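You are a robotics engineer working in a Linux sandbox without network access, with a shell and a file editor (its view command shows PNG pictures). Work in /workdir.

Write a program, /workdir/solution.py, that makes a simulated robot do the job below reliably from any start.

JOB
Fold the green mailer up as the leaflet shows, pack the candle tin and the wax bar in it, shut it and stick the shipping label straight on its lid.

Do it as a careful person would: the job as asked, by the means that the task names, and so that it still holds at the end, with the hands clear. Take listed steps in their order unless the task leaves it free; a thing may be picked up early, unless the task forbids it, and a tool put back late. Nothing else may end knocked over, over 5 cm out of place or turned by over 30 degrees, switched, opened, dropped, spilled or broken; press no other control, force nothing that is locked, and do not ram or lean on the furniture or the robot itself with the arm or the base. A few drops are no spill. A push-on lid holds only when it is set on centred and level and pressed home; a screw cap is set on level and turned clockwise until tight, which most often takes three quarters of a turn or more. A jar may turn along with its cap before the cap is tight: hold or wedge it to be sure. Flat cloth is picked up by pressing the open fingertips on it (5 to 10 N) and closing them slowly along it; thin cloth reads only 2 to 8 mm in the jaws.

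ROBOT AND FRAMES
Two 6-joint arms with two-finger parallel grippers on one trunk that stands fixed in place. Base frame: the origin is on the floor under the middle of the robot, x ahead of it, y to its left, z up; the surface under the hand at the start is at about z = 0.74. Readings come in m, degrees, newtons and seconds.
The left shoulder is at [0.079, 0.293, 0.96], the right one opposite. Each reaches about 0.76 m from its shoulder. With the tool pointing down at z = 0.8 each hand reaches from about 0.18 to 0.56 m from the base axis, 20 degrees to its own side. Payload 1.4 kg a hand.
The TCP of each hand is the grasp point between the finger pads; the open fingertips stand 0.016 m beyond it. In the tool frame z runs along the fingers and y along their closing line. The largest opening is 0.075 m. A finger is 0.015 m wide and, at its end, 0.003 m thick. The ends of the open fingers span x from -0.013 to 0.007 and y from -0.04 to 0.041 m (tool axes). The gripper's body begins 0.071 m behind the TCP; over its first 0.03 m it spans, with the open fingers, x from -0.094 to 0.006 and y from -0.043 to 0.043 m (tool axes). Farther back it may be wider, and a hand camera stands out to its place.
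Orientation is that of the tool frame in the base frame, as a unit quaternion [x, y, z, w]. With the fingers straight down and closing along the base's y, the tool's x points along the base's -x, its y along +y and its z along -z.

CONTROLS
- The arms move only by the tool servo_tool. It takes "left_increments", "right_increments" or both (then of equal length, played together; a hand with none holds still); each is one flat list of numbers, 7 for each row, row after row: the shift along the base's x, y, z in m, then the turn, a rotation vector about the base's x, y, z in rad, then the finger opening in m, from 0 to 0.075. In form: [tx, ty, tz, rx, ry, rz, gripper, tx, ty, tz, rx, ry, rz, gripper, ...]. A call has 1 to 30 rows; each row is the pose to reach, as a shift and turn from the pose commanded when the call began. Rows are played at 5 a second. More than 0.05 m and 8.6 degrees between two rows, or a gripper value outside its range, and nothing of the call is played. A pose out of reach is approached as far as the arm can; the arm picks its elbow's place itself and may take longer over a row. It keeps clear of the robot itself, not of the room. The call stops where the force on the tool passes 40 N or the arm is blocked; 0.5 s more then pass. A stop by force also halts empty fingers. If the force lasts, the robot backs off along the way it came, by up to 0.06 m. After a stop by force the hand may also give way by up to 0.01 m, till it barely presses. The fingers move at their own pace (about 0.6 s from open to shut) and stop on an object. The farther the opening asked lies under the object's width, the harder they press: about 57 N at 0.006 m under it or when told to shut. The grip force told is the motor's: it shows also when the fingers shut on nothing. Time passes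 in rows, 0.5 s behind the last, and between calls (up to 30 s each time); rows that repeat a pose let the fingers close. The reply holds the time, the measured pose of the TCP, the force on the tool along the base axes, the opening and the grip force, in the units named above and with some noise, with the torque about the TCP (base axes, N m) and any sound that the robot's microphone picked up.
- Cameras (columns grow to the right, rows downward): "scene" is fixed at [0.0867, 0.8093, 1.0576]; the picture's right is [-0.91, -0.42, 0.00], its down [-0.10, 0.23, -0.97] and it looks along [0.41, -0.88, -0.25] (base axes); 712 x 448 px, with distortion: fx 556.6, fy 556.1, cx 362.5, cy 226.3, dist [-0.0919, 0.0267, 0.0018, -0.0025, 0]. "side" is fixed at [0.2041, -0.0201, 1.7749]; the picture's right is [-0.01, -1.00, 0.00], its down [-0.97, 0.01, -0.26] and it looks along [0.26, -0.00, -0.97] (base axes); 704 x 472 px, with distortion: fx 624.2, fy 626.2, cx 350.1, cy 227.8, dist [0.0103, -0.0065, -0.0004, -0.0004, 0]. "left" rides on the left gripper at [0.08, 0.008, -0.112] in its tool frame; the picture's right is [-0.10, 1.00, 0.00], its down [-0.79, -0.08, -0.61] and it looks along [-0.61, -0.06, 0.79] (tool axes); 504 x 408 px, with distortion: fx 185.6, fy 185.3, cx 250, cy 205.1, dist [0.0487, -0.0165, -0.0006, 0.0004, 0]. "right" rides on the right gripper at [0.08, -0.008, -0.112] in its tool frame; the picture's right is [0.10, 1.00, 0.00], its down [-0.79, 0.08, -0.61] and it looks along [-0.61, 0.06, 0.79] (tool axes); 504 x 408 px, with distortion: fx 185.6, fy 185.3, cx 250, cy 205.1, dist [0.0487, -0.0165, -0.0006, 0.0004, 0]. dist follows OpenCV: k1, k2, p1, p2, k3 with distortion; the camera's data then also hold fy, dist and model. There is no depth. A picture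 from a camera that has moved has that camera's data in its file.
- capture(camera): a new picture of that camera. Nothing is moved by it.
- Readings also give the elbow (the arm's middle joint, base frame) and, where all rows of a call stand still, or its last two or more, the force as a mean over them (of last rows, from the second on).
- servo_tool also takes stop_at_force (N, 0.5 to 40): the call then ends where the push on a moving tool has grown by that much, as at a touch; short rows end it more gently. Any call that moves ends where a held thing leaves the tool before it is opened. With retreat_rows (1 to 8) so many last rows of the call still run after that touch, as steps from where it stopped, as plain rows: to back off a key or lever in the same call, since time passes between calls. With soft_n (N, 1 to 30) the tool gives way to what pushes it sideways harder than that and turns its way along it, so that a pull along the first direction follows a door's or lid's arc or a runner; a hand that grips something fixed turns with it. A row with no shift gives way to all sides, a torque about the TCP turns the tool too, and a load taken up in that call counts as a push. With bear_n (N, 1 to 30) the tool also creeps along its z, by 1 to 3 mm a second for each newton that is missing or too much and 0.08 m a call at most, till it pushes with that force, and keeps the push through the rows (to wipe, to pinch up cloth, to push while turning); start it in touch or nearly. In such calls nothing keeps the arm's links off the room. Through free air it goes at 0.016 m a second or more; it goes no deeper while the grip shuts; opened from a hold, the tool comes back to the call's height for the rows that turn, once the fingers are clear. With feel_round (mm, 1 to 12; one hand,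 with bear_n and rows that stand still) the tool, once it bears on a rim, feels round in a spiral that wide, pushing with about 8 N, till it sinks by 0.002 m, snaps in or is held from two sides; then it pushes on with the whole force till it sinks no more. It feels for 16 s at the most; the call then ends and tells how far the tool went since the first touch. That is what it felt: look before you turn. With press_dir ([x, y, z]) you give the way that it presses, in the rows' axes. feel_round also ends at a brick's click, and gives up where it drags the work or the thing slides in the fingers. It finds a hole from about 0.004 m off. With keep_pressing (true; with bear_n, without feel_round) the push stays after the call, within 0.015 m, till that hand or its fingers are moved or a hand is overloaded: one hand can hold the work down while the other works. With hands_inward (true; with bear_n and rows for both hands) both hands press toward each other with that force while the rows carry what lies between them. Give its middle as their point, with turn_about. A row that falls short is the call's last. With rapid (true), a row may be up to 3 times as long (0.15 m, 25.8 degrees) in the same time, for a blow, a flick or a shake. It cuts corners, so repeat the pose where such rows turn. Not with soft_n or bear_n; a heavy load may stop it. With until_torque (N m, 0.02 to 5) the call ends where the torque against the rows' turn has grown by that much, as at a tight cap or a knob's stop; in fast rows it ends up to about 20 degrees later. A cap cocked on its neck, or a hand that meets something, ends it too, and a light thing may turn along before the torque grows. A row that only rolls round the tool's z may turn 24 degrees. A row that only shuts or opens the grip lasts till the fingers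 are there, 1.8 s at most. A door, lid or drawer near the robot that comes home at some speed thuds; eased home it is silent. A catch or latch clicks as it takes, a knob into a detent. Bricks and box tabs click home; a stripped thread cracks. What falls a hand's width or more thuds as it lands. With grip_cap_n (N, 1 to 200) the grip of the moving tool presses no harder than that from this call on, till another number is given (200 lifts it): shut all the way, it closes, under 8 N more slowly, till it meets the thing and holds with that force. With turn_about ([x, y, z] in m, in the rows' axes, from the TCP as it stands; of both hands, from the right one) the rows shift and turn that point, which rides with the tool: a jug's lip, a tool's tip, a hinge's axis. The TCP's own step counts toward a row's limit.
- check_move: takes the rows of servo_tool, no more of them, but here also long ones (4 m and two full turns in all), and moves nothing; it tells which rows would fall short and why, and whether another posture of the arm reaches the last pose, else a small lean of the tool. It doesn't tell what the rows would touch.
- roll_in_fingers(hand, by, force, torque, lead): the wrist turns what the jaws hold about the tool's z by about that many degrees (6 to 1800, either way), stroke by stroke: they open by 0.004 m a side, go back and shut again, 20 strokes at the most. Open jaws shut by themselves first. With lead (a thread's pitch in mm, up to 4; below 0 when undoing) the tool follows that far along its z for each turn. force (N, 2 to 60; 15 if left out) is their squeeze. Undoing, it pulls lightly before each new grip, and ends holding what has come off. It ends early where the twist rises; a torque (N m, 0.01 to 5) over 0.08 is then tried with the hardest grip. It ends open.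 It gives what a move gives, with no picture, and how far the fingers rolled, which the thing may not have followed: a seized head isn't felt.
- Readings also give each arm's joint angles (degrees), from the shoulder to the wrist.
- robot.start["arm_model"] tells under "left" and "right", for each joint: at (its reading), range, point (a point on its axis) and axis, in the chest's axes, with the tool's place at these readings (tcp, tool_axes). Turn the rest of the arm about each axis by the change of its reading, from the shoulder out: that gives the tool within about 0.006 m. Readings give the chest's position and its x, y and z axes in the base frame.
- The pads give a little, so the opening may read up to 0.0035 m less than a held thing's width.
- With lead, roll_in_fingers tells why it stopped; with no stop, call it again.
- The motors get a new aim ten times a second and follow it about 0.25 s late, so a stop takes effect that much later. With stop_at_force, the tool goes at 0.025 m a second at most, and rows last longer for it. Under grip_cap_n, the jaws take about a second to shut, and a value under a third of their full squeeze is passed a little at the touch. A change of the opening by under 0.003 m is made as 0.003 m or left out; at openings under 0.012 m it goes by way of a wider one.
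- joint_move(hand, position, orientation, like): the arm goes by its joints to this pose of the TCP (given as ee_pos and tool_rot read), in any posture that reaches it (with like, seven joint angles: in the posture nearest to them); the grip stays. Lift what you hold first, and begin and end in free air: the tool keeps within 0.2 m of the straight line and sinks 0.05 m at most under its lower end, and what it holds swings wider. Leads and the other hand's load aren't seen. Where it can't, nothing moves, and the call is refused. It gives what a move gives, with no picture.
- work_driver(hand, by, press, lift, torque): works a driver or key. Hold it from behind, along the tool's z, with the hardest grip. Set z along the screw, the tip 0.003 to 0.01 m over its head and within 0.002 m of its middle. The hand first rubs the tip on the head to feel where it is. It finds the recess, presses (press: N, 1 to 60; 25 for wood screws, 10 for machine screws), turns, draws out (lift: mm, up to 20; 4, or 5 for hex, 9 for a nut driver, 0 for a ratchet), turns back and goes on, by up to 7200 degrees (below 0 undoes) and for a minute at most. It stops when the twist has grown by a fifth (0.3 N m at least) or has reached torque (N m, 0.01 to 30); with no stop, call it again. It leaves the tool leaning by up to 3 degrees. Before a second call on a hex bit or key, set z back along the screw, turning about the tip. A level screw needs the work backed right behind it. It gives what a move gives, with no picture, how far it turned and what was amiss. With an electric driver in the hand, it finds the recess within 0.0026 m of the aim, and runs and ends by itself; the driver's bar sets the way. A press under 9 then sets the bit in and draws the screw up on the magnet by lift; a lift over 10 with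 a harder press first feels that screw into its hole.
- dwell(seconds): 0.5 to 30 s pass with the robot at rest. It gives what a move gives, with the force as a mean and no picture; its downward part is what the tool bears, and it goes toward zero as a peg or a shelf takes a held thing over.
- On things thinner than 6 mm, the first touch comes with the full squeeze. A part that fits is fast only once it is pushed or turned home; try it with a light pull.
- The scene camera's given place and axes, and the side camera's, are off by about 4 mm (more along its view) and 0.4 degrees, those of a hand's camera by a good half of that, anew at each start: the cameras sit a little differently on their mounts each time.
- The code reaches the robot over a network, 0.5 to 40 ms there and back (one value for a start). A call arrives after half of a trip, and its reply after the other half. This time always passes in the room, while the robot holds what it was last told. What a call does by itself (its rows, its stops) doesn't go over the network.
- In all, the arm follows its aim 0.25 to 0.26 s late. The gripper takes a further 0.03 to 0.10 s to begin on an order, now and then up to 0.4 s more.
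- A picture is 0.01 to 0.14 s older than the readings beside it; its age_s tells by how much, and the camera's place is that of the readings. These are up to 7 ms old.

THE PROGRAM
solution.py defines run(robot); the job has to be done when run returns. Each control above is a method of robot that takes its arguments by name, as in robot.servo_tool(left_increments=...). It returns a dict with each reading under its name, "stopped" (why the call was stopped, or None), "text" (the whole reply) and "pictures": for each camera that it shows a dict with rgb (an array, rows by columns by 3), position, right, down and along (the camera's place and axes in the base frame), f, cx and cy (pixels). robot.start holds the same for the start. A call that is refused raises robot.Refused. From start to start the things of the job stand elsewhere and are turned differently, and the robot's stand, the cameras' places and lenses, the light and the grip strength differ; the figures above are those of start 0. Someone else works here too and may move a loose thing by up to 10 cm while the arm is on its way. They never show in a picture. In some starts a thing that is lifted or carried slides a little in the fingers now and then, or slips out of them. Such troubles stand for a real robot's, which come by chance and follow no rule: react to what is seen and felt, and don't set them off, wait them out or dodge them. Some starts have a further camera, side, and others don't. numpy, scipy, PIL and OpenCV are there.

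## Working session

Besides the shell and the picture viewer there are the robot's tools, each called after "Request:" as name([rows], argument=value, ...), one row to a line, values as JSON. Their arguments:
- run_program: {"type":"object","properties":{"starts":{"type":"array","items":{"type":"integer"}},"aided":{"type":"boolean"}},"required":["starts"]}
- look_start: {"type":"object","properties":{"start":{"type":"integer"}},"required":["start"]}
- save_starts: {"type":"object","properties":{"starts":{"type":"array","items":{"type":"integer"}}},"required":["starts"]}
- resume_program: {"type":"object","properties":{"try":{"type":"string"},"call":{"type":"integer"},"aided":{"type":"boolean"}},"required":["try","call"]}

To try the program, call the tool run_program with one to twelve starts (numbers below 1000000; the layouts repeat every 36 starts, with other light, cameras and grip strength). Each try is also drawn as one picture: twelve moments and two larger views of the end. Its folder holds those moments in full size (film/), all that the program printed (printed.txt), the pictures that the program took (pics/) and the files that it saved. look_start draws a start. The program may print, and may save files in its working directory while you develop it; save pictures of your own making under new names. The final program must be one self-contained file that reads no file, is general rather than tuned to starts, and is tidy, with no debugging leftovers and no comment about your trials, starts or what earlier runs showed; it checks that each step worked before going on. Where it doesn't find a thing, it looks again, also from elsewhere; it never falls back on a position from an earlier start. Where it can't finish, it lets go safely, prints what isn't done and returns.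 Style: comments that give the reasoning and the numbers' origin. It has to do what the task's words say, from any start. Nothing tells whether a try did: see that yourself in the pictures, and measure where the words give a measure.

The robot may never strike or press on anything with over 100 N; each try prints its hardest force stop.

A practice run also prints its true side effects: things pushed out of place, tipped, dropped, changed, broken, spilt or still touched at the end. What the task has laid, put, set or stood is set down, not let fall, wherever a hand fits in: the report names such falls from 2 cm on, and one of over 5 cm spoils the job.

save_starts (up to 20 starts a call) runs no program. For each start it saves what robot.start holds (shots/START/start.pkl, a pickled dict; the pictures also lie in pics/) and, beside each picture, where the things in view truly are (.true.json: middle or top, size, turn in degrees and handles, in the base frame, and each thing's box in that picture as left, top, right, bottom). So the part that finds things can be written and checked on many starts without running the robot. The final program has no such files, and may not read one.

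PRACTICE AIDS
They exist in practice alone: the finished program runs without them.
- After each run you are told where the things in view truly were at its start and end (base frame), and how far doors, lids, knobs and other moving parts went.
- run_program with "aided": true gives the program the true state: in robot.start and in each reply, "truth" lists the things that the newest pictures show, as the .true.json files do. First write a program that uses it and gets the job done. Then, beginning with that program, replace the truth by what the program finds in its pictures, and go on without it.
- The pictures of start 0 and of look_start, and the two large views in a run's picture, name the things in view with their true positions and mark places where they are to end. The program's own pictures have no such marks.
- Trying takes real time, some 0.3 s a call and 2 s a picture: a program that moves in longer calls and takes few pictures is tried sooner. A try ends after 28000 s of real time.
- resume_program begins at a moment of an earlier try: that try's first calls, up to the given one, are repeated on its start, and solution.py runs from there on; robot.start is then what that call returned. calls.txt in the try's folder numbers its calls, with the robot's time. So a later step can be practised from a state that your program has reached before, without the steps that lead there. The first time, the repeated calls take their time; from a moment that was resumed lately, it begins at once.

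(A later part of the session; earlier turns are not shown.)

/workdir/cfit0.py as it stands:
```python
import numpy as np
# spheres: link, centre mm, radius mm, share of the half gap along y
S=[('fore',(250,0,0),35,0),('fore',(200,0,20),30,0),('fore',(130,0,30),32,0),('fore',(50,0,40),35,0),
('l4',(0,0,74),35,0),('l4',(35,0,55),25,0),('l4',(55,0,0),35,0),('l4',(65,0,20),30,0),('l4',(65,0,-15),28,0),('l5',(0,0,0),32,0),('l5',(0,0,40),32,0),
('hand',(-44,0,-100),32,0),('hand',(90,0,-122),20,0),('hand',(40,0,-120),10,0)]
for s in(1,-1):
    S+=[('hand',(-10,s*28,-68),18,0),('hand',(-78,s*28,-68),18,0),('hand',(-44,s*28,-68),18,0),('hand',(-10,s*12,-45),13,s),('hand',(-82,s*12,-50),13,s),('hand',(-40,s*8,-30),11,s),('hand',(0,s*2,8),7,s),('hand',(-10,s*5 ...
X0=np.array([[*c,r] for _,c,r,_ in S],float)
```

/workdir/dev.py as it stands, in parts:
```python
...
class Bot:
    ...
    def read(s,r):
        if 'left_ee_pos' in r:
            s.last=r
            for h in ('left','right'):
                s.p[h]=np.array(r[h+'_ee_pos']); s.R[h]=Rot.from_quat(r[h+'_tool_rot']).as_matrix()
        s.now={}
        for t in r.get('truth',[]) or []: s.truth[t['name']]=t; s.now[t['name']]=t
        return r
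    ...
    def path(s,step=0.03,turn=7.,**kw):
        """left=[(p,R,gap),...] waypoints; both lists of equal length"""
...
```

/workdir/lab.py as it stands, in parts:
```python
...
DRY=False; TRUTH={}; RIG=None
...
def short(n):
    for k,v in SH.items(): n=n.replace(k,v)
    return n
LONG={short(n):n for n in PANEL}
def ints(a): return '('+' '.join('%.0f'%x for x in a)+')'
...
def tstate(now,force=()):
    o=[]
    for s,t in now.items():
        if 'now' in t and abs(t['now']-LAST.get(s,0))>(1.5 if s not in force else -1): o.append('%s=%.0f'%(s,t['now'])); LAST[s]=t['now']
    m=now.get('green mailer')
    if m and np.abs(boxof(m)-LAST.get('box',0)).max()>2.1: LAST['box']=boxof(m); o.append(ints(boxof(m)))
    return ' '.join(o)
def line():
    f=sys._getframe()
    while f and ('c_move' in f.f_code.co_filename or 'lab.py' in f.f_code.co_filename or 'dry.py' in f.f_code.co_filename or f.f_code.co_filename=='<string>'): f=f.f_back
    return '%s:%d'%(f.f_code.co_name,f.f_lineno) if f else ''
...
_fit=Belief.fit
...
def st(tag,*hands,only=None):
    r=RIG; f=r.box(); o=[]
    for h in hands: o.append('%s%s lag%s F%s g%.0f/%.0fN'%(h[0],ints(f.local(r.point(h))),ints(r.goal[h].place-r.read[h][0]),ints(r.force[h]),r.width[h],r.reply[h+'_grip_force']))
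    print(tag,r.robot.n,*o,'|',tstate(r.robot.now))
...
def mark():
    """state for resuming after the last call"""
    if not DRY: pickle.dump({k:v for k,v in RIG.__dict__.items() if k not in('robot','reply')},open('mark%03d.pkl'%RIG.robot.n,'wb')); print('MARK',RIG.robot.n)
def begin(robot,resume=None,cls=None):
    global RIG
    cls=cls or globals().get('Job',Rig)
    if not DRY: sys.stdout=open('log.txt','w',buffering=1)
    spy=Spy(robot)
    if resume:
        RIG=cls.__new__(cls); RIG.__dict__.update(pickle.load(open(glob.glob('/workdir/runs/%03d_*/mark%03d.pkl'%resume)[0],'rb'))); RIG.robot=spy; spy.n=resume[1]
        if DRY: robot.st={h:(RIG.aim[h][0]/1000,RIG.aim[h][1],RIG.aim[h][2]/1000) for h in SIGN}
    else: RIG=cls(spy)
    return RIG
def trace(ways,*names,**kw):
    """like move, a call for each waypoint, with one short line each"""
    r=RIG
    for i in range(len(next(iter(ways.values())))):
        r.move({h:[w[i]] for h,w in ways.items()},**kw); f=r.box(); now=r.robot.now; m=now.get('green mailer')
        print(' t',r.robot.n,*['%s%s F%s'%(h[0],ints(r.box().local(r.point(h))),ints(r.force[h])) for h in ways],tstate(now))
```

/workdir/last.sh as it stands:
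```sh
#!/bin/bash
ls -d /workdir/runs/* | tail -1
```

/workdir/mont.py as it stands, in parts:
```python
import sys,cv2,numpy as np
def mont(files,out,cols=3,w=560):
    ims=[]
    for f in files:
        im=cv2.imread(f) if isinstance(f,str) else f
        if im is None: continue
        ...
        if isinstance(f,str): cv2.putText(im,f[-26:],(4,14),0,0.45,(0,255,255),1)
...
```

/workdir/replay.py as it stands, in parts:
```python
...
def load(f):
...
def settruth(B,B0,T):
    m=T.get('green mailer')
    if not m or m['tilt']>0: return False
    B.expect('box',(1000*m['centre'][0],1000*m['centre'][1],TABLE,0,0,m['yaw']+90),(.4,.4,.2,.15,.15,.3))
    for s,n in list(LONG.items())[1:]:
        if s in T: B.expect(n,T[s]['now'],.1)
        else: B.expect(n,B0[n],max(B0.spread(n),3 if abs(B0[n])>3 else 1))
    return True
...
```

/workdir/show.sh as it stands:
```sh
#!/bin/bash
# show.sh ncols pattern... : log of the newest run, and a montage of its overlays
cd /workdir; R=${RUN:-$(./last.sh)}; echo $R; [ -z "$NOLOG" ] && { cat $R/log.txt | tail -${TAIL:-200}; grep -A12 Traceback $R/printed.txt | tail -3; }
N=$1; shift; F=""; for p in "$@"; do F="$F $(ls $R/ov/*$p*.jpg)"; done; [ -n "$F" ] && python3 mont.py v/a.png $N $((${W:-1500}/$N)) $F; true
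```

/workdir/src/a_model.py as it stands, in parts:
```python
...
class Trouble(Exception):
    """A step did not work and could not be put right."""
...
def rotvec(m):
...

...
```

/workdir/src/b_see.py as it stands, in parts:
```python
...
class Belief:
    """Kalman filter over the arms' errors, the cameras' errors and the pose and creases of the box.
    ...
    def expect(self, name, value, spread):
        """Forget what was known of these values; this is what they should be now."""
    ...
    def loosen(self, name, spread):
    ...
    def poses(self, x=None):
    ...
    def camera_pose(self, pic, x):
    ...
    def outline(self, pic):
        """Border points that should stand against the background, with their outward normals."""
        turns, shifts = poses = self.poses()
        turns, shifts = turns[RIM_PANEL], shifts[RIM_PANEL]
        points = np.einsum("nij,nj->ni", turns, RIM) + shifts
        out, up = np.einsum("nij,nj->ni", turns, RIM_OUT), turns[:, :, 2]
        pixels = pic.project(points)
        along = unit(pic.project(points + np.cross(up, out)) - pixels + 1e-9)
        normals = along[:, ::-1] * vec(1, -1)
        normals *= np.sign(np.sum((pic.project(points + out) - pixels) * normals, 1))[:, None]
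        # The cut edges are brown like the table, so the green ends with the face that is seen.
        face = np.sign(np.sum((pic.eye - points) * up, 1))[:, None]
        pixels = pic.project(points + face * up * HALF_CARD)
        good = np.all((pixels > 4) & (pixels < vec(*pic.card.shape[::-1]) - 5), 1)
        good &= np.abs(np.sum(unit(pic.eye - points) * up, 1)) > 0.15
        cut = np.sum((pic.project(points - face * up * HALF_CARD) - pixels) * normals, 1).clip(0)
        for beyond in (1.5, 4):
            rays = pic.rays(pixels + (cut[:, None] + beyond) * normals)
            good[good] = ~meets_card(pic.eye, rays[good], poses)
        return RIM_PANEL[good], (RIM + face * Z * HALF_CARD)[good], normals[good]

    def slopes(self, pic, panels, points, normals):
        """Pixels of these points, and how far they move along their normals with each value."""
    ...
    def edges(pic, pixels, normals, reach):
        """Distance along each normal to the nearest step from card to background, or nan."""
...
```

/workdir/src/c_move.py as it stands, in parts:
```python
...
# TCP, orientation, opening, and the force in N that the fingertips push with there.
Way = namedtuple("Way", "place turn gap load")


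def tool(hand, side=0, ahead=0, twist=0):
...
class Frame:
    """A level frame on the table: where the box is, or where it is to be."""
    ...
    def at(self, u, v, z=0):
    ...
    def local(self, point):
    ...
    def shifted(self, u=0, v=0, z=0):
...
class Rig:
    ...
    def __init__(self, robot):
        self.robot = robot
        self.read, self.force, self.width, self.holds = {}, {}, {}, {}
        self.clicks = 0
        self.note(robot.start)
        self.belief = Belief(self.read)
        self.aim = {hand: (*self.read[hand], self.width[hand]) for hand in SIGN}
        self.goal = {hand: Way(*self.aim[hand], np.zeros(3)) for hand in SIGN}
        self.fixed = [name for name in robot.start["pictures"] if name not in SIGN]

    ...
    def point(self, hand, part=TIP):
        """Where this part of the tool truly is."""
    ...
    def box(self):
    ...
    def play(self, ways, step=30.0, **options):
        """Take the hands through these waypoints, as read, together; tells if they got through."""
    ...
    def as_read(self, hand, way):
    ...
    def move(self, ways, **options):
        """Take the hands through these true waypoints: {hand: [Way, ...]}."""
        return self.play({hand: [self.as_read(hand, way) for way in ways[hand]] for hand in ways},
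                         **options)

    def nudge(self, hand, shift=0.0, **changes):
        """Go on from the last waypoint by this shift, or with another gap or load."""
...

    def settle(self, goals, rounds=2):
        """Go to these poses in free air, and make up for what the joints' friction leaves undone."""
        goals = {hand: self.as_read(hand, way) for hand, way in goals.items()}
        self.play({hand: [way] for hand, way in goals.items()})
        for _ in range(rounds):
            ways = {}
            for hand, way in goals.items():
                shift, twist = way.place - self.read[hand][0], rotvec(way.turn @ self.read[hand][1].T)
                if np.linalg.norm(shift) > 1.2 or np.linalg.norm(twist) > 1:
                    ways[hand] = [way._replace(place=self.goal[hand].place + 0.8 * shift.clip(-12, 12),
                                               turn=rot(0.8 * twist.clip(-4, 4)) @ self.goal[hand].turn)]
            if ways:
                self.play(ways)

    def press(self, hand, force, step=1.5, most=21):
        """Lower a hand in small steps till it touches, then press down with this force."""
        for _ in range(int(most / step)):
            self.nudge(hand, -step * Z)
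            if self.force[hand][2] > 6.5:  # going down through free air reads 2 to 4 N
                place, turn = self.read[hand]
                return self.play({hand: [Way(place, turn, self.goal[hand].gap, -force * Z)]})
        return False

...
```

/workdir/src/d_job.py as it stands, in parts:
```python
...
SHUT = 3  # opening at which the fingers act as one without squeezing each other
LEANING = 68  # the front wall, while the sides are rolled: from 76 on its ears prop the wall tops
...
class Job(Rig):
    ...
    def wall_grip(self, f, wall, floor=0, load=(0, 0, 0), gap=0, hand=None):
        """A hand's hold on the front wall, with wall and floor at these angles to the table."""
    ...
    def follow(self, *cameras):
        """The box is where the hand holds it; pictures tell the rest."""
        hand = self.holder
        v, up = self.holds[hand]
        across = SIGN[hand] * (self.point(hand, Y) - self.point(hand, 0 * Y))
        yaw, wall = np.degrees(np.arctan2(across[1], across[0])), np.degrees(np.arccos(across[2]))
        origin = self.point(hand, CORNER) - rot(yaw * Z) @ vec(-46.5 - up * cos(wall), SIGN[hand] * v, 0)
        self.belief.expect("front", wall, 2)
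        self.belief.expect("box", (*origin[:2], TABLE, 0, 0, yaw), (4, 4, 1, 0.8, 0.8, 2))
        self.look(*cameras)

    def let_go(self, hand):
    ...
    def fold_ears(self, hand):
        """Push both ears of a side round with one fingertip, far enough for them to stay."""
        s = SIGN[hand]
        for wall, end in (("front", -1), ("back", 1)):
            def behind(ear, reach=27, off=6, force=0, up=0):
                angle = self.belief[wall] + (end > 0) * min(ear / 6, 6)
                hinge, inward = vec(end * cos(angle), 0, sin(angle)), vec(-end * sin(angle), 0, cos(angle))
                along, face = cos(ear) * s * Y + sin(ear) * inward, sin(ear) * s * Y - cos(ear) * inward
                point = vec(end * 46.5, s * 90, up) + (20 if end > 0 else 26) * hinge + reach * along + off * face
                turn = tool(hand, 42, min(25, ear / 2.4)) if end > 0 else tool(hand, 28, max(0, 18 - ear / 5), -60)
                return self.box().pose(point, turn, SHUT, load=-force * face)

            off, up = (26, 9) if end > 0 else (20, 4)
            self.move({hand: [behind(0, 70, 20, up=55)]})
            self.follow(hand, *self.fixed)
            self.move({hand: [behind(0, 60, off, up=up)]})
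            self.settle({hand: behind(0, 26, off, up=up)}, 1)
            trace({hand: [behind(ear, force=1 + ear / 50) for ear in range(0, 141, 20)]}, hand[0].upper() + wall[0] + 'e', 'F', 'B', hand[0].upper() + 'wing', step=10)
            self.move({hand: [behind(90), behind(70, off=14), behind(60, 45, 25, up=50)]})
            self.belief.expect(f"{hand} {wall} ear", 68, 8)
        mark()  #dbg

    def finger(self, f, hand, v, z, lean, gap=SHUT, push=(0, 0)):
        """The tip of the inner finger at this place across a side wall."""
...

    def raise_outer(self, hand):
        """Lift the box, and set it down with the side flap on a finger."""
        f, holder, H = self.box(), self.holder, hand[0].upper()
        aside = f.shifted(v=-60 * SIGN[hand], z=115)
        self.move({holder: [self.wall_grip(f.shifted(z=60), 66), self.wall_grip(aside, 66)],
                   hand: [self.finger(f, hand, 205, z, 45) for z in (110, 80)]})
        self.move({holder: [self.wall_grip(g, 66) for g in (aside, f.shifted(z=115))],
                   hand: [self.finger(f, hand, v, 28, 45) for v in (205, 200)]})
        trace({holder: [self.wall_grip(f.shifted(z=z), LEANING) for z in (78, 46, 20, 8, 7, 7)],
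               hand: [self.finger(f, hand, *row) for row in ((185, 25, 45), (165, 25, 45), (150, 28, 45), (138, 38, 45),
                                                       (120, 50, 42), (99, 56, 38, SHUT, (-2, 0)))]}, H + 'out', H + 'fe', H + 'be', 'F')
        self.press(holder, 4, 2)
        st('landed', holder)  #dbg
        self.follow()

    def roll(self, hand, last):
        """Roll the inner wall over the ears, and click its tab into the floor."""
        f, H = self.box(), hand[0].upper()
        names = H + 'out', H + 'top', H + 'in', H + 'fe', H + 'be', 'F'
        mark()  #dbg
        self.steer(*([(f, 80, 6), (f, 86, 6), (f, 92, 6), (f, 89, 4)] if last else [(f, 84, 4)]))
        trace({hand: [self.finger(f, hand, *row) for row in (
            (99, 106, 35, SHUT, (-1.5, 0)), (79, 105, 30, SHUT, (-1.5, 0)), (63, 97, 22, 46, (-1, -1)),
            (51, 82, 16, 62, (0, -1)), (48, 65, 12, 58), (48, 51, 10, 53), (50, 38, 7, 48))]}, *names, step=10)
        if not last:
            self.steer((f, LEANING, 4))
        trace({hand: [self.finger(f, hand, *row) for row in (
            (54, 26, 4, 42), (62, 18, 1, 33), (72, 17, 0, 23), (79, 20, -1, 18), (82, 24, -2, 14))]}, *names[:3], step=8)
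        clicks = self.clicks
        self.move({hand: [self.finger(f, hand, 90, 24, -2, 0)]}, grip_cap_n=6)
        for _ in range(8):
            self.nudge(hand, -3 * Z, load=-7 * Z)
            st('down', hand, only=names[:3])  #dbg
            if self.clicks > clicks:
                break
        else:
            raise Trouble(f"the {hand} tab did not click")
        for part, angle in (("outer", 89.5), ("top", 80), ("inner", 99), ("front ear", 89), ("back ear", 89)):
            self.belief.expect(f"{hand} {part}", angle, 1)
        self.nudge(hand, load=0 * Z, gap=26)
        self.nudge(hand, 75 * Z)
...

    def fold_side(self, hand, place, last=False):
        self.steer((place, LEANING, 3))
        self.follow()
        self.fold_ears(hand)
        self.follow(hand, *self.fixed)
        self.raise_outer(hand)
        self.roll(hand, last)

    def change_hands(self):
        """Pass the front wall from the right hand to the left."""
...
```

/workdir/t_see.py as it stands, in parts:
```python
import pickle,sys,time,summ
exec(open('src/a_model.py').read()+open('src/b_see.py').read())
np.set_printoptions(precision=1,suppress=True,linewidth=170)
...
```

```bash
cd /workdir && ./show.sh 3 | tail -n +8 | cut -c1-120
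```

```text
MARK 29
  see 32 prise_ear:80 430  err(0 2 -0 -0 0 0) 
  see 40 prise_ear:83 215  err(1 2 1 -0 0 0) 
pull 52 r(-72 -119 2) lag(0 1 0) F(2 -1 8) g30/0N l(-0 18 3) lag(4 -12 5) F(2 16 32) g4/0N | (373 9 -0 0 0)
pre 53 r(-74 -124 3) lag(-2 -4 -2) F(-4 -13 1) g30/6N l(-1 18 2) lag(4 -12 5) F(5 16 31) g4/0N | Rfe=2
e50 54 r(-73 -113 28) lag(-1 3 6) F(2 -8 2) g30/3N l(-1 18 2) lag(4 -12 5) F(4 16 31) g4/0N | Rfe=36
  see 58 prise_ear:103 219  err(0 1 1 -0 0 1) Rfe=15
MARK 58
under 61 r(-83 -98 15) lag(4 3 3) F(2 -2 -3) g24/0N l(-0 23 4) lag(6 -6 6) F(3 6 29) g3/0N | Rfe=33
grip 63 r(-80 -102 14) lag(1 0 0) F(-3 1 1) g2/58N l(-0 23 4) lag(6 -6 6) F(3 6 27) g3/0N | Rfe=45
w55 64 r(-62 -103 35) lag(4 -0 -3) F(-12 3 -4) g2/58N l(-1 23 4) lag(6 -6 6) F(2 7 29) g3/0N | Rout=-3 F=41 Lout=2 (373 
off 67 r(-67 -125 47) lag(-4 -3 -1) F(1 1 -3) g20/0N l(-0 23 3) lag(5 -6 6) F(3 7 29) g3/0N | Rfe=22 F=17 Rout=1 (373 9 
  see 70 take_front:141 408  err(1 1 1 0 0 0) 
MARK 70
s80 73 r(-44 -25 49) lag(-4 2 -4) F(-3 -3 4) g14/2N | F=88
  STOP 74 take_front:152 (right hand): held thing left tool; commanded 
grip 76 r(-53 -39 41) lag(-0 -1 -0) F(3 4 -0) g2/58N | F=79
  see 82 follow:68 585  err(1 3 1 0 0 0) 
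MARK 82
  see 86 follow:68 522  err(0 3 0 0 0 -0) (355 8 0 0 0)
b90 98 r(72 -40 135) lag(-17 2 -1) F(-6 0 1) g2/58N l(152 46 5) lag(6 -2 9) F(3 5 27) g3/0N | F=-8 lid=4 B=100 Rout=-1 (
b114 99 r(109 -40 123) lag(-16 1 4) F(-6 -1 2) g2/58N l(152 46 5) lag(6 -2 9) F(2 6 28) g3/0N | F=-26 lid=7 B=120 Lout=-
off 102 r(-4 -40 119) lag(-1 1 0) F(1 2 4) g2/58N l(152 178 61) lag(1 -4 9) F(0 -1 -2) g4/0N | F=35 Rout=0 B=56 (375 7 4
over 104 r(-15 -33 42) lag(-12 -5 -4) F(2 -2 20) g3/58N | F=112 Rout=-7 B=50 Rtop=5 lid=0 (377 10 2 2 -2)
back 105 r(-67 -36 40) lag(5 -2 -0) F(-2 -1 9) g2/58N | F=69 Rfe=20 Rout=0 Rtop=1 (347 12 0 0 1)
  see 108 follow:68 606  err(-1 3 1 0 -0 0) 
MARK 108
  see 113 follow:68 512  err(1 2 0 0 2 0) B=47 (386 12 -0 0 -2)
 t 117 l(-64 120 18) F(-4 1 2) Lfe=23
 t 118 l(-54 120 22) F(-4 0 1) Lfe=33
 t 119 l(-44 117 26) F(-3 1 1) Lfe=50 (389 13 0 1 -2)
 t 120 l(-36 111 28) F(-3 1 1) Lfe=66
 t 121 l(-31 103 31) F(-2 0 2) Lfe=80
 t 122 l(-34 92 31) F(-3 2 1) Lfe=96
 t 123 l(-40 83 30) F(1 2 2) Lfe=114
 t 124 l(-47 75 27) F(1 2 2) Lfe=142
  see 129 follow:68 722  err(1 3 1 -0 0 -0) 
 t 133 l(70 117 7) F(5 -0 -1) Lfe=71
 t 134 l(47 119 12) F(4 2 -2) Lbe=19 B=57
 t 135 l(37 115 18) F(4 3 -3) Lbe=34 B=60
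 t 136 l(31 108 21) F(3 2 -3) Lbe=48
 t 137 l(29 101 24) F(3 3 -2) Lbe=64 B=57
 t 138 l(28 91 26) F(4 1 -3) Lbe=86 B=55
 t 139 l(30 83 27) F(-3 3 2) Lbe=109 B=48
 t 140 l(36 76 24) F(-4 2 3) Lbe=134 B=42
MARK 141
  see 144 follow:68 563 F=63/69 B=47/41 err(3 3 1 0 3 0) Lbe=67
 t 147 r(-72 -49 110) F(-2 -1 3) l(-6 192 15) F(2 3 -3) Lin=5 F=40 Ltop=6 Lout=6 Rout=-2 B=37 (368 1 44 30 -1)
 t 148 r(-78 -58 71) F(-2 -4 4) l(-6 175 14) F(5 6 -2) Lin=12 F=62 Ltop=13 (368 -12 18 12 -1)
 t 149 r(-73 -54 50) F(-1 -2 2) l(-7 161 16) F(4 4 -3) Lin=21 Ltop=25 F=71 B=40 (376 -6 6 4 -1)
 t 150 r(-69 -47 43) F(-2 -4 5) l(-7 148 27) F(5 4 -2) Lin=18 Ltop=30 Lout=17 Rout=1 (381 3 2 1 -2)
 t 151 r(-68 -48 42) F(-2 -3 5) l(-9 128 41) F(4 2 -2) Ltop=18 Lin=10 Lout=41
 t 152 r(-67 -47 42) F(-3 -4 4) l(-12 101 50) F(1 2 -2) Ltop=12 Lout=70 Lin=7 Lfe=81 Lbe=73 (384 3 2 1 -3)
landed 156 r(-65 -43 41) lag(0 1 0) F(2 3 3) g2/58N | F=69 (387 5 0 0 -3)
MARK 156
 t 158 l(-9 99 99) F(1 1 -2) Ltop=15 F=84 Lout=77 Lfe=87 Lbe=79
 t 159 l(-11 79 100) F(-1 1 -0) Lin=10 Ltop=18 Lout=87 Lfe=89 Lbe=87
 t 160 l(-10 80 86) F(-4 2 3) Lin=18 Ltop=29 Lout=90 Lbe=90
 t 161 l(-11 79 71) F(-4 1 3) Ltop=54 Lin=21
 t 162 l(-11 77 57) F(-4 2 2) Ltop=81 Lout=88 Lbe=88
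 t 163 l(-11 74 45) F(-4 2 3) Ltop=86 Lin=36
 t 164 l(-10 72 33) F(-4 2 3) Lin=42 Ltop=94
 t 166 l(-10 74 22) F(-2 1 2) Lin=61 Rout=3 (386 5 12 14 -4)
 t 167 l(-9 75 16) F(-5 1 3) Lin=68 Ltop=92 B=38
 t 168 l(-8 81 14) F(-0 -0 2) Lin=89 Ltop=79 F=78 (387 5 8 10 -4)
 t 169 l(-8 85 14) F(-3 -0 -1) Lin=102 Ltop=72
  STOP 170 roll:253 (left hand): held thing left tool; commanded p
 t 171 l(-7 88 21) F(0 -2 -3) Lout=90 Lin=108 Ltop=70 F=75 (387 7 6 7 -3)
down 173 l(-6 88 20) lag(2 1 2) F(2 -1 4) g9/10N | Lin=110 F=74 Lbe=90 B=40
down 174 l(-5 88 18) lag(1 1 1) F(0 -1 6) g9/10N | (388 7 4 4 -3)
down 175 l(-4 88 15) lag(-0 2 1) F(-1 -0 7) g9/10N | F=69 Rout=6 (388 7 2 1 -4)
down 176 l(-4 88 13) lag(-0 2 0) F(-2 1 9) g9/9N | 
  EXTRA 177 roll:258 {'heard': 'click'}
down 177 l(-4 87 11) lag(-0 2 -0) F(-2 -1 10) g10/8N | Lin=100 Ltop=80
MARK 179
  see 183 follow:68 566 B=46/40 Rout=-0/6 err(4 3 0 0 4 1) 
grip 186 l(-56 53 42) lag(-7 -2 -5) F(-0 5 6) g3/58N | F=68 Rout=1 (398 -6 2 2 -7)
MARK 190
  see 195 follow:68 591 F=61/67 B=46/40 err(3 5 -0 -0 5 -0) (388 132 2 1 1)
 t 199 r(-58 -116 23) F(-3 -1 1) 
 t 200 r(-50 -115 28) F(-3 -1 2) Rfe=33
 t 201 r(-44 -114 31) F(-4 -2 0) Rfe=43
 t 202 r(-39 -109 33) F(-4 -3 0) Rfe=58
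 t 203 r(-33 -100 36) F(-4 -3 1) Rfe=84
 t 204 r(-32 -89 38) F(-3 -3 1) Rfe=100 (389 135 2 1 2)
 t 205 r(-37 -80 37) F(-2 -4 2) Rfe=120
 t 206 r(-46 -73 32) F(-0 -4 1) Rfe=149
  see 211 follow:68 603  err(2 5 0 0 4 -0) (386 134 0 0 1)
 t 215 r(67 -120 6) F(7 0 -2) Rbe=10 Rfe=75
 t 216 r(51 -120 14) F(5 -2 -2) Rbe=28
 t 217 r(41 -115 21) F(4 -0 -2) Rbe=44
 t 218 r(34 -108 25) F(3 2 -4) Rbe=59
 t 219 r(32 -99 28) F(3 -0 -4) Rbe=74
 t 220 r(32 -90 31) F(-1 -2 -1) Rbe=90
 t 221 r(37 -80 35) F(-4 -4 2) Rbe=108
 t 222 r(42 -73 32) F(-4 -3 2) Rbe=123
MARK 223
  see 226 follow:68 571  err(1 5 0 0 3 -1) Rbe=61
 t 229 l(-71 56 119) F(-1 2 1) r(-8 -188 24) F(-3 -2 2) Rin=2 Rtop=3 Rout=5 (382 133 82 2 2)
 t 230 l(-75 58 84) F(-2 1 1) r(-7 -168 24) F(-2 -3 2) Rtop=13 Rin=12 Rout=15 (379 137 42 3 2)
 t 231 l(-74 57 59) F(-1 0 1) r(-8 -152 27) F(-2 -2 3) Rtop=11 Rin=10 Rout=32 (382 135 18 3 1)
 t 232 l(-70 56 49) F(-0 2 1) r(-7 -141 34) F(1 -1 -2) Rout=41 (388 134 8 2 1)
 t 233 l(-68 55 49) F(-1 0 3) r(-5 -122 46) F(1 -0 -2) Rtop=5 Rout=57 Rin=4
 t 234 l(-66 56 50) F(-0 1 1) r(-3 -98 57) F(-2 -2 0) Rtop=1 Rout=86 Rfe=88 Rin=1 Rbe=86 (393 136 8 1 2)
landed 241 l(-62 56 42) lag(0 -1 0) F(-0 -0 3) g2/58N | (396 135 0 1 2)
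MARK 241
 t 243 r(-4 -97 105) F(1 0 -2) Rtop=3 F=85 (407 140 2 2 2)
 t 244 r(-5 -76 109) F(-5 -4 0) Rin=10 Rtop=12 Rfe=90 Rout=90 Rbe=90
 t 245 r(-5 -77 93) F(-4 -5 2) Rin=14 Rtop=32
 t 246 r(-6 -75 76) F(-5 -3 2) Rtop=56
 t 247 r(-6 -73 62) F(-6 -5 2) Rtop=80 Rin=12 Rout=87 Rbe=87
 t 248 r(-7 -71 50) F(-5 -4 2) Rtop=96
 t 249 r(-6 -69 39) F(-5 -5 2) Rin=27
 t 250 r(-6 -71 28) F(-5 -5 3) Rin=42
 t 251 r(-6 -74 21) F(-5 -6 2) Rin=56 Rout=89
 t 252 r(-6 -79 20) F(-4 -4 3) Rin=68
  STOP 253 roll:253 (right hand): held thing left tool; commanded 
 t 254 r(-5 -83 22) F(-7 -6 -0) Rin=90 Rtop=79
  STOP 255 roll:253 (right hand): held thing left tool; commanded 
 t 256 r(-6 -87 23) F(1 1 0) Rin=103 Rtop=72 Rbe=89 (404 139 2 1 2)
down 258 r(-7 -88 22) lag(2 -1 2) F(1 1 10) g14/5N | 
down 259 r(-7 -87 19) lag(2 -2 1) F(1 1 10) g14/7N | 
down 260 r(-8 -87 17) lag(3 -2 -0) F(-4 -3 11) g14/7N | 
down 261 r(-8 -87 13) lag(3 -2 1) F(-1 -0 8) g14/5N | Rin=105
down 262 r(-9 -87 9) lag(4 -2 2) F(-2 -1 7) g14/4N | 
down 263 r(-8 -87 6) lag(3 -2 2) F(-0 0 8) g14/5N | 
down 264 r(-9 -89 3) lag(3 -0 2) F(3 4 12) g8/38N | Rin=109
down 265 r(-9 -89 3) lag(4 -0 -1) F(3 4 15) g8/38N | 
the right tab did not click
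```

```bash
cd /workdir && cat > resid.py <<'E'
from replay import *
from collections import defaultdict
# residual (mm, outward positive) of each outline side, with the box at its true state and the camera free
acc=defaultdict(list)
for f in sorted(glob.glob('runs/06[4-7]_*/ov/*.pkl'))+sys.argv[1:]:
    B0,pics,T=load(f)
    for p in pics:
        B=Belief({}); B.x=B0.x.copy()
        if not settruth(B,B0,T): continue
        for c in('scene','side'): B.expect(c,B0[c],[5,5,8,.5,.5,.5])
        for h in SIGN: B.expect(h,B0[h],[6,6,6,2,2,2])
        p.turn,p.eye=B.camera_pose(p,B.x); n=lab._fit(B,[p])
        if n<80: continue
        pa,pt,no=B.outline(p); px,_=B.slopes(p,pa,pt,no); g=B.edges(p,px,no,np.full(len(px),4.))
        Tn,S=B.poses(); P=np.einsum('nij,nj->ni',Tn[pa],pt)+S[pa]; mm=g*np.linalg.norm(P-p.eye,axis=1)/p.focal[0]
        idx=np.argmin(np.linalg.norm(pt[:,None,:2]-RIM[None,:,:2],axis=2)+99*(pa[:,None]!=RIM_PANEL[None]),1)
        for k,o,m in zip(pa,RIM_OUT[idx],mm):
            if np.isfinite(m): acc[(short(PANELS[k][0]).lstrip('LR'),int(round(o[0])),int(round(abs(o[1]))))].append((m,p.camera in SIGN,B0['back']>20))
for k,v in sorted(acc.items()):
    v=np.array(v); print(k,*['%5.1f(%4d)'%(np.median(v[(v[:,1]==a)&(v[:,2]==b),0]),((v[:,1]==a)&(v[:,2]==b)).sum()) if ((v[:,1]==a)&(v[:,2]==b)).sum()>5 else ' '*11 for b in(0,1) for a in(0,1)])
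# hinges from the truth
H=defaultdict(list)
for f in sorted(glob.glob('runs/0[56]*/ov/*.pkl')):
    T=pickle.load(open(f,'rb'))[2]; m=T.get('green mailer')
    if not m or m['tilt']>0: continue
    B=Belief({}); settruth(B,B,T); Tn,S=B.poses()
    for s,n in list(LONG.items())[1:]:
        par=PANELS[PANEL[n]][1]
        if s in T and all(short(q) in T or q in('floor','lid') for q in(par,PANELS[PANEL[par]][1] or 'floor')):
            k=PANEL[par]; c=(1000*vec(*T[s]['centre'])-S[PANEL[n]])@Tn[PANEL[n]]; q=(1000*vec(*T[s]['pivot'])-S[k])@Tn[k]
            H[s.lstrip('LR'),T[s]['now']>30].append(np.r_[q[0],abs(q[1]),q[2],c[0],abs(c[1]),c[2]])
for k,v in sorted(H.items()): print(k,len(v),np.median(v,0))
E
python3 resid.py
```

```text
('B', 0, 1)               1.1(  22)   1.1(  94)   0.4(  61)
('F', -1, 0)  -0.1( 530)  -0.1(1253)   0.4( 220)  -0.1(  43)
('F', 0, 1)  -0.5(  41)  -0.2( 128)  -0.2(  42)  -0.6(   8)
('F', 1, 0)  -1.3(   8)              -1.7(  39)  -2.3( 113)
('be', 0, 1)  -0.0( 224)   0.1( 503)  -0.2( 358)   0.0( 123)
('be', 1, 0)  -0.2(  20)  -0.0(  81)   0.2(  40)   0.5(  29)
('be', 1, 1)  -0.2( 167)  -0.0( 358)   0.0( 210)   0.3(  40)
('fe', -1, 0)   0.4( 100)   1.1( 254)   0.4(  23)   0.2(  11)
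('fe', -1, 1)   0.1( 196)   0.1( 432)   0.2(  26)   1.2(  32)
('fe', 0, 1)  -0.1( 259)   0.0( 578)   0.1(  37)  -0.3(  52)
('fe', 1, 0)                                                
('floor', -1, 0)   0.1(  10)               0.3(  42)   0.4( 115)
('floor', 0, 1)                           0.7(  89)   2.4(  23)
('in', -1, 0)  -0.0( 418)  -0.2( 817)  -0.2( 481)  -0.4(  45)
('in', 0, 1)   0.0( 593)  -0.1(1168)   0.1( 651)  -0.1( 221)
('in', 1, 0)  -0.2( 405)  -0.3( 786)  -0.4( 473)  -0.2( 124)
('lid', 0, 1)   0.2(  63)   0.2(  55)   0.3(  62)   0.4(  23)
('lid', 1, 0)   0.0(  36)  -0.1(  34)   0.1(  18)   1.3(  12)
('out', -1, 0)   0.1( 212)   0.0( 269)   0.0( 350)   3.4(  14)
('out', 0, 1)   2.1(  22)   0.2(  37)  -0.8(  87)  -0.1(  64)
('out', 1, 0)  -0.3( 106)  -0.1( 366)  -0.3( 214)   0.0( 112)
('top', 0, 1)                           0.7(  66)            
('tuck', 0, 1)   0.0( 397)   0.1( 189)  -0.0( 385)  -0.0( 109)
('tuck', 1, 0)  -0.0( 644)  -0.0( 253)  -0.1( 566)  -0.2( 159)
('wing', -1, 0)                           0.4(  31)  -0.1(  24)
('wing', -1, 1)  -0.4( 297)  -0.5( 433)  -0.4( 433)  -0.2( 121)
('wing', 0, 1)  -0.2( 169)  -0.1( 260)  -0.3( 255)   0.1(  72)
('wing', 1, 0)   0.2( 477)   0.1( 560)   0.1( 588)   0.2( 177)
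('B', False) 20 [47.   0.3 -0.5 79.   0.4  0.5]
('B', True) 26 [46.1  0.2 -0.5 78.4  0.6  0.1]
('F', False) 24 [-46.    0.4  -0.5 -77.1   0.3  -0.5]
('F', True) 34 [-46.6   0.2  -0.5 -78.2   0.    0.1]
('be', False) 59 [ 78.9  89.8   0.3  76.3 110.2   0.5]
('be', True) 11 [ 78.8  89.9  -0.1  76.6 110.1   0.3]
('fe', False) 91 [-78.9  90.   -0.5 -76.2 110.   -0.2]
('fe', True) 19 [-78.9  90.    0.1 -76.5 110.5   0.1]
('in', False) 79 [  0.3 163.    0.4   0.6 194.    0.1]
('in', True) 9 [ -0.1 162.5  -0.4  -0.  193.8   0.5]
('lid', False) 7 [110.    0.1   0.5 155.    1.    0.5]
('out', False) 109 [  0.2  93.   -0.5   0.4 125.    0.3]
('out', True) 9 [ -0.3  93.2   0.5   0.1 124.5  -0.1]
('top', False) 109 [  0.3 156.    0.2   0.2 160.    0.3]
('top', True) 9 [  0.1 156.5  -0.2   0.2 159.3   0. ]
('wing', False) 15 [153.1  82.    1.  154.1 104.2   1.1]
('wing', True) 1 [153.7  81.9   2.  153.6 105.6   2.7]
```

```bash
cd /workdir && python3 - <<'E'
s=open('src/b_see.py').read()
s=s.replace('''        cut = np.sum(''','''        good &= (face[:, 0] > 0) | (points[:, 2] > self["z"] + 6)  # a wall's foot is lost in shadow
        cut = np.sum(''')
open('src/b_see.py','w').write(s)
E
cat > /tmp/t.py <<'E'
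import sys; sys.path.insert(0,'/workdir')
from replay import *
for n in(113,129,144,183,195,211,226):
    B,pics,T=load('runs/067_start26/ov/%03d.pkl'%n); o=[]
    for sub in([0,1,2],[0],[1],[2]):
        B,pics,T=load('runs/067_start26/ov/%03d.pkl'%n); pics=[pics[i] for i in sub]
        for p in pics: p.turn,p.eye=B.camera_pose(p,B.x)
        k=lab._fit(B,pics); o.append('%s %d p%.1f B%.0f lid%.1f'%(pics[0].camera[:2],k,B['pitch'],B['back'],B['lid']))
    print(n,*o,'| true',T['green mailer']['tilt'],T.get('B',{}).get('now'),T.get('lid',{}).get('now'),sep='  ')
E
python3 /tmp/t.py
```

```text
113  le 577 p1.1 B48 lid0.4  le 130 p1.6 B49 lid0.3  sc 167 p0.6 B49 lid0.9  si 271 p1.6 B48 lid1.2  | true  0  47.0  None
129  le 714 p0.4 B48 lid0.4  le 190 p0.6 B48 lid-0.2  sc 236 p0.3 B48 lid0.8  si 289 p1.1 B48 lid0.9  | true  0  47.0  None
144  le 562 p3.3 B47 lid0.7  le 133 p2.2 B48 lid0.5  sc 178 p1.3 B48 lid0.6  si 210 p1.8 B48 lid0.6  | true  0  40.6  None
183  le 514 p4.0 B46 lid0.6  le 111 p2.4 B47 lid0.7  sc 179 p3.1 B47 lid0.7  si 221 p1.8 B47 lid0.7  | true  0  39.5  None
195  ri 574 p5.2 B46 lid0.4  ri 159 p4.7 B46 lid0.6  sc 137 p3.2 B46 lid0.7  si 209 p1.4 B46 lid0.8  | true  1  39.5  None
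211  ri 583 p4.3 B45 lid0.1  ri 181 p3.3 B46 lid0.2  sc 152 p2.9 B46 lid0.3  si 230 p1.7 B46 lid0.5  | true  0  None  None
226  ri 548 p3.2 B45 lid0.2  ri 154 p2.3 B45 lid0.2  sc 169 p2.2 B45 lid0.1  si 232 p1.6 B45 lid0.2  | true  0  None  None
```

```bash
cd /workdir && python3 - <<'E'
s=open('src/c_move.py').read()
a=s.index('    def settle(');b=s.index('    def press(')
s=s[:a]+'''    def track(self, ways, gain=0.6, **options):
        """Like move, but each waypoint makes up for part of the lag at the one before.

        Friction and weight leave the tool up to 10 mm behind.  Only for light pushes.
        """
        for step in zip(*ways.values()):
            aims = {hand: self.as_read(hand, way) for hand, way in zip(ways, step)}
            if not self.play({hand: [aim._replace(place=aim.place + self.trim[hand][:3],
                                                  turn=rot(self.trim[hand][3:]) @ aim.turn)]
                              for hand, aim in aims.items()}, **options):
                return False
            for hand, aim in aims.items():
                lag = np.r_[aim.place - self.read[hand][0], rotvec(aim.turn @ self.read[hand][1].T)]
                self.trim[hand] = (self.trim[hand] + gain * lag).clip(-MOST_TRIM, MOST_TRIM)
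            tline(*aims)  #dbg
        return True

    def settle(self, goals, rounds=2):
        """Go to these poses in free air, and make up for the lag."""
        self.trim.update({hand: np.zeros(6) for hand in goals})
        self.track({hand: [way] * (1 + rounds) for hand, way in goals.items()}, 0.8)

'''+s[b:]
s=s.replace('''        """Take the hands through these true waypoints: {hand: [Way, ...]}."""
''','''        """Take the hands through these true waypoints: {hand: [Way, ...]}."""
        self.trim.update({hand: np.zeros(6) for hand in ways})
''')
s=s.replace("        self.clicks = 0\n","        self.clicks, self.trim = 0, {hand: np.zeros(6) for hand in SIGN}\n")
s=s.replace('''Way = namedtuple("Way", "place turn gap load")
''','''Way = namedtuple("Way", "place turn gap load")
MOST_TRIM = vec(12, 12, 10, 4, 4, 4)
''')
open('src/c_move.py','w').write(s)
s=open('lab.py').read()
a=s.index('def trace(')
s=s[:a]+'''VERB=set()
def tline(*hands):
    r=RIG; f=r.box(); who=line()
    if not DRY and who.split(':')[0] in VERB: print(' t',r.robot.n,*['%s%s F%s'%(h[0],ints(f.local(r.point(h))),ints(r.force[h])) for h in hands],tstate(r.robot.now))
'''
s=s.replace("        if DRY: robot.st","        RIG.__dict__.setdefault('trim',{h:np.zeros(6) for h in SIGN})\n        if DRY: robot.st")
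open('lab.py','w').write(s)
s=open('src/d_job.py').read()
s=s.replace('''        self.belief.expect("front", wall, 2)
''','''        self.belief.expect("front", wall, 2)
        self.belief.loosen("back", 5)
        self.belief.loosen("lid", 1.5)
''')
a=s.index('            self.move({hand: [behind(0, 60, off, up=up)]})');b=s.index('            self.move({hand: [behind(90)')
s=s[:a]+'''            self.track({hand: [behind(0, reach, off, up=up) for reach in (60, 42, 27)]
                        + [behind(ear, force=1.5) for ear in range(0, 141, 20)]})
'''+s[b:]
a=s.index('    def raise_outer(');b=s.index('    def fold_side(')
s=s[:a]+'''    def raise_outer(self, hand):
        """Lift the box, and set it down with the side flap on a finger."""
        f, holder = self.box(), self.holder
        aside = f.shifted(v=-60 * SIGN[hand], z=115)
        self.move({holder: [self.wall_grip(f.shifted(z=60), 66), self.wall_grip(aside, 66)],
                   hand: [self.finger(f, hand, 205, z, 45) for z in (110, 80)]})
        self.track({holder: [self.wall_grip(g, 66) for g in (aside, f.shifted(z=115))]
                    + [self.wall_grip(f.shifted(z=z), LEANING) for z in (78, 46, 20, 9, 8, 8)],
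                    hand: [self.finger(f, hand, *row) for row in (
                        (205, 28, 45), (200, 28, 45), (180, 25, 45), (160, 25, 45), (148, 28, 45),
                        (137, 38, 45), (120, 48, 42), (101, 54, 38, SHUT, (-1, 0)))]})
        self.press(holder, 6, 2)

    def roll(self, hand, last):
        """Roll the inner wall over the ears."""
        def sweep(*rows):
            self.follow()
            self.track({hand: [self.finger(self.box(), hand, *row) for row in rows]}, step=10)

        mark()  #dbg
        self.turn_front(*((85, 101, 91) if last else (84,)))
        sweep((99, 106, 35), (79, 105, 30, SHUT, (-1, 0)), (63, 97, 22, 46), (51, 82, 16, 62))
        if not last:
            self.turn_front(LEANING)
        sweep((48, 65, 12, 58), (48, 51, 10, 53), (50, 38, 7, 48), (54, 26, 4, 42), (62, 18, 1, 33),
              (72, 17, 0, 23), (79, 22, -1, 18))
        self.latch(hand)

    def turn_front(self, *angles):
        """Turn the front wall about its crease, from where the hand now presses it down."""
        _, up = self.holds[self.holder]
        self.follow()
        f, start = self.box(), self.goal[self.holder]
        hinge, ways = start.place + f.at(-46.5, 0, HALF_CARD) - self.point(self.holder, 0 * Z), []
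        for angle in angles:
            turn = rot((angle - self.belief["front"]) * f.v)
            ways.append(start._replace(place=hinge + turn @ (start.place - hinge), turn=turn @ start.turn))
        self.play({self.holder: ways})
        st('turned', self.holder)  #dbg

    def latch(self, hand):
        """Click the inner wall's tab into the floor.

        A firm pinch drags the tab across the floor to its slot.  A light one then lets the pads
        slide, so that they pull the inner wall down beside the outer one.
        """
        clicks = self.clicks
        for _ in range(3):
            for gap, cap in ((0, 16), (14, 16), (0, 6)):
                self.track({hand: [self.finger(self.box(), hand, 90 - gap / 2, 26, -2, gap)]}, grip_cap_n=cap)
                st('pinch', hand)  #dbg
            for _ in range(7):
                if self.clicks == clicks:
                    self.nudge(hand, -2.5 * Z, load=-7 * Z)
                    st('down', hand)  #dbg
            self.nudge(hand, load=0 * Z, gap=18)
            if self.clicks > clicks:
                break
        else:
            raise Trouble(f"the {hand} tab did not click")
        for part, angle in (("outer", 89.5), ("top", 80), ("inner", 99), ("front ear", 89), ("back ear", 89)):
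            self.belief.expect(f"{hand} {part}", angle, 1)
        self.nudge(hand, gap=26)
        self.nudge(hand, 75 * Z)
        mark()  #dbg

'''+s[b:]
s=s.replace("        _, up = self.holds[self.holder]\n        self.follow()\n        f, start","        self.follow()\n        f, start")
open('src/d_job.py','w').write(s)
E
cat > solution.py <<'E'
import sys; sys.path.insert(0,'/workdir')
from lab import *
VERB.update(['raise_outer','sweep'])
def run(robot):
    r=begin(robot,(67,108))
    try:
        r.fold_side(L,Frame(390,15)); r.change_hands(); r.fold_side(R,Frame(380,135),True)
    except Trouble as e: print(e)
E
python3 dry.py 26
```

```text
calls 137
```

Request:
resume_program(try="067_start26", call=108, aided=true)

```text
start 26: the program ran to its end; ended at 247 s after 164 calls; force stops 0; side effects: sp mailer front is still touched; picture: runs/068_start26/film.png
truly, at the start (base frame, m): green mailer middle [0.326, 0.017, 0.741], turned -88.0 degrees; candle tin middle [0.334, 0.46, 0.75], turned 85.0 degrees; green mailer inside top [0.33, 0.017, 0.743], turned -88.0 degrees; wax bar middle [0.411, 0.292, 0.749], turned -117.0 degrees; shipping label middle [0.444, -0.267, 0.815], turned -67.0 degrees; green mailer left inner wall middle [0.319, 0.211, 0.741], turned to -0.0 degrees (shut 90.0, open 0.0); green mailer right front ear middle [0.254, -0.096, 0.741], turned to -0.0 degrees (shut 90.0, open 0.0); green mailer left wall top middle [0.32, 0.177, 0.741], turned to -0.0 degrees (shut 90.0, open 0.0); green mailer right outer wall middle [0.331, -0.108, 0.741], turned to -0.0 degrees (shut 90.0, open 0.0); green mailer front wall middle [0.249, 0.014, 0.741], turned to 0.0 degrees (shut 90.0, open 0.0); green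 mailer right wall top middle [0.332, -0.143, 0.741], turned to -0.0 degrees (shut 90.0, open 0.0); green mailer left outer wall middle [0.322, 0.142, 0.741], turned to -0.0 degrees (shut 90.0, open 0.0); green mailer right inner wall middle [0.334, -0.177, 0.741], turned to -0.0 degrees (shut 90.0, open 0.0); green mailer right back ear middle [0.407, -0.09, 0.741], turned to 0.0 degrees (shut 90.0, open 0.0); green mailer left front ear middle [0.246, 0.124, 0.741], turned to -0.0 degrees (shut 90.0, open 0.0); green mailer left back ear middle [0.399, 0.13, 0.741], turned to 0.0 degrees (shut 90.0, open 0.0)
truly, at the end (base frame, m): green mailer middle [0.381, 0.133, 0.744], turned -88.0 degrees; candle tin middle [0.334, 0.46, 0.75], turned 85.0 degrees; green mailer inside top [0.386, 0.133, 0.745], turned -88.0 degrees; wax bar middle [0.411, 0.292, 0.749], turned -117.0 degrees; shipping label middle [0.445, -0.268, 0.815], turned -67.0 degrees; green mailer right wall top middle [0.387, 0.042, 0.807], turned to 79.8 degrees (shut 90.0, open 0.0); green mailer left front ear middle [0.353, 0.222, 0.775], turned to 89.4 degrees (shut 90.0, open 0.0); green mailer left wall top middle [0.381, 0.223, 0.808], turned to 80.2 degrees (shut 90.0, open 0.0); green mailer left inner wall middle [0.38, 0.219, 0.777], turned to 99.1 degrees (shut 90.0, open 0.0); green mailer left outer wall middle [0.38, 0.226, 0.776], turned to 89.6 degrees (shut 90.0, open 0.0); green mailer right inner wall middle [0.386, 0.046, 0.777], turned to 99.4 degrees (shut 90.0, open 0.0); green mailer front wall middle [0.336, 0.131, 0.777], turned to 89.8 degrees (shut 90.0, open 0.0); green mailer right outer wall middle [0.386, 0.039, 0.775], turned to 89.6 degrees (shut 90.0, open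 0.0); green mailer right front ear middle [0.359, 0.042, 0.775], turned to 89.4 degrees (shut 90.0, open 0.0); green mailer right back ear middle [0.438, 0.044, 0.777], turned to 89.2 degrees (shut 90.0, open 0.0); green mailer left back ear middle [0.432, 0.224, 0.777], turned to 89.1 degrees (shut 90.0, open 0.0)
truly, parts that move: green mailer left inner wall turns from 90 (shut) to 0 (open) degrees: -0 at the start, -0 to 104.9 on the way, 99.1 at the end; green mailer right front ear turns from 90 (shut) to 0 (open) degrees: -0 at the start, -0 to 146.9 on the way, 89.4 at the end; green mailer left wall top turns from 90 (shut) to 0 (open) degrees: -0 at the start, -0 to 101.2 on the way, 80.2 at the end; green mailer right outer wall turns from 90 (shut) to 0 (open) degrees: -0 at the start, -8.1 to 90.4 on the way, 89.6 at the end; green mailer front wall turns from 90 (shut) to 0 (open) degrees: 0 at the start, -25.5 to 112.2 on the way, 89.8 at the end; green mailer right wall top turns from 90 (shut) to 0 (open) degrees: -0 at the start, -1.3 to 98.6 on the way, 79.8 at the end; green mailer left outer wall turns from 90 (shut) to 0 (open) degrees: -0 at the start, -0.7 to 90.5 on the way, 89.6 at the end; green mailer right inner wall turns from 90 (shut) to 0 (open) degrees: -0 at the start, -0.5 to 108.9 on the way, 99.4 at the end
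```

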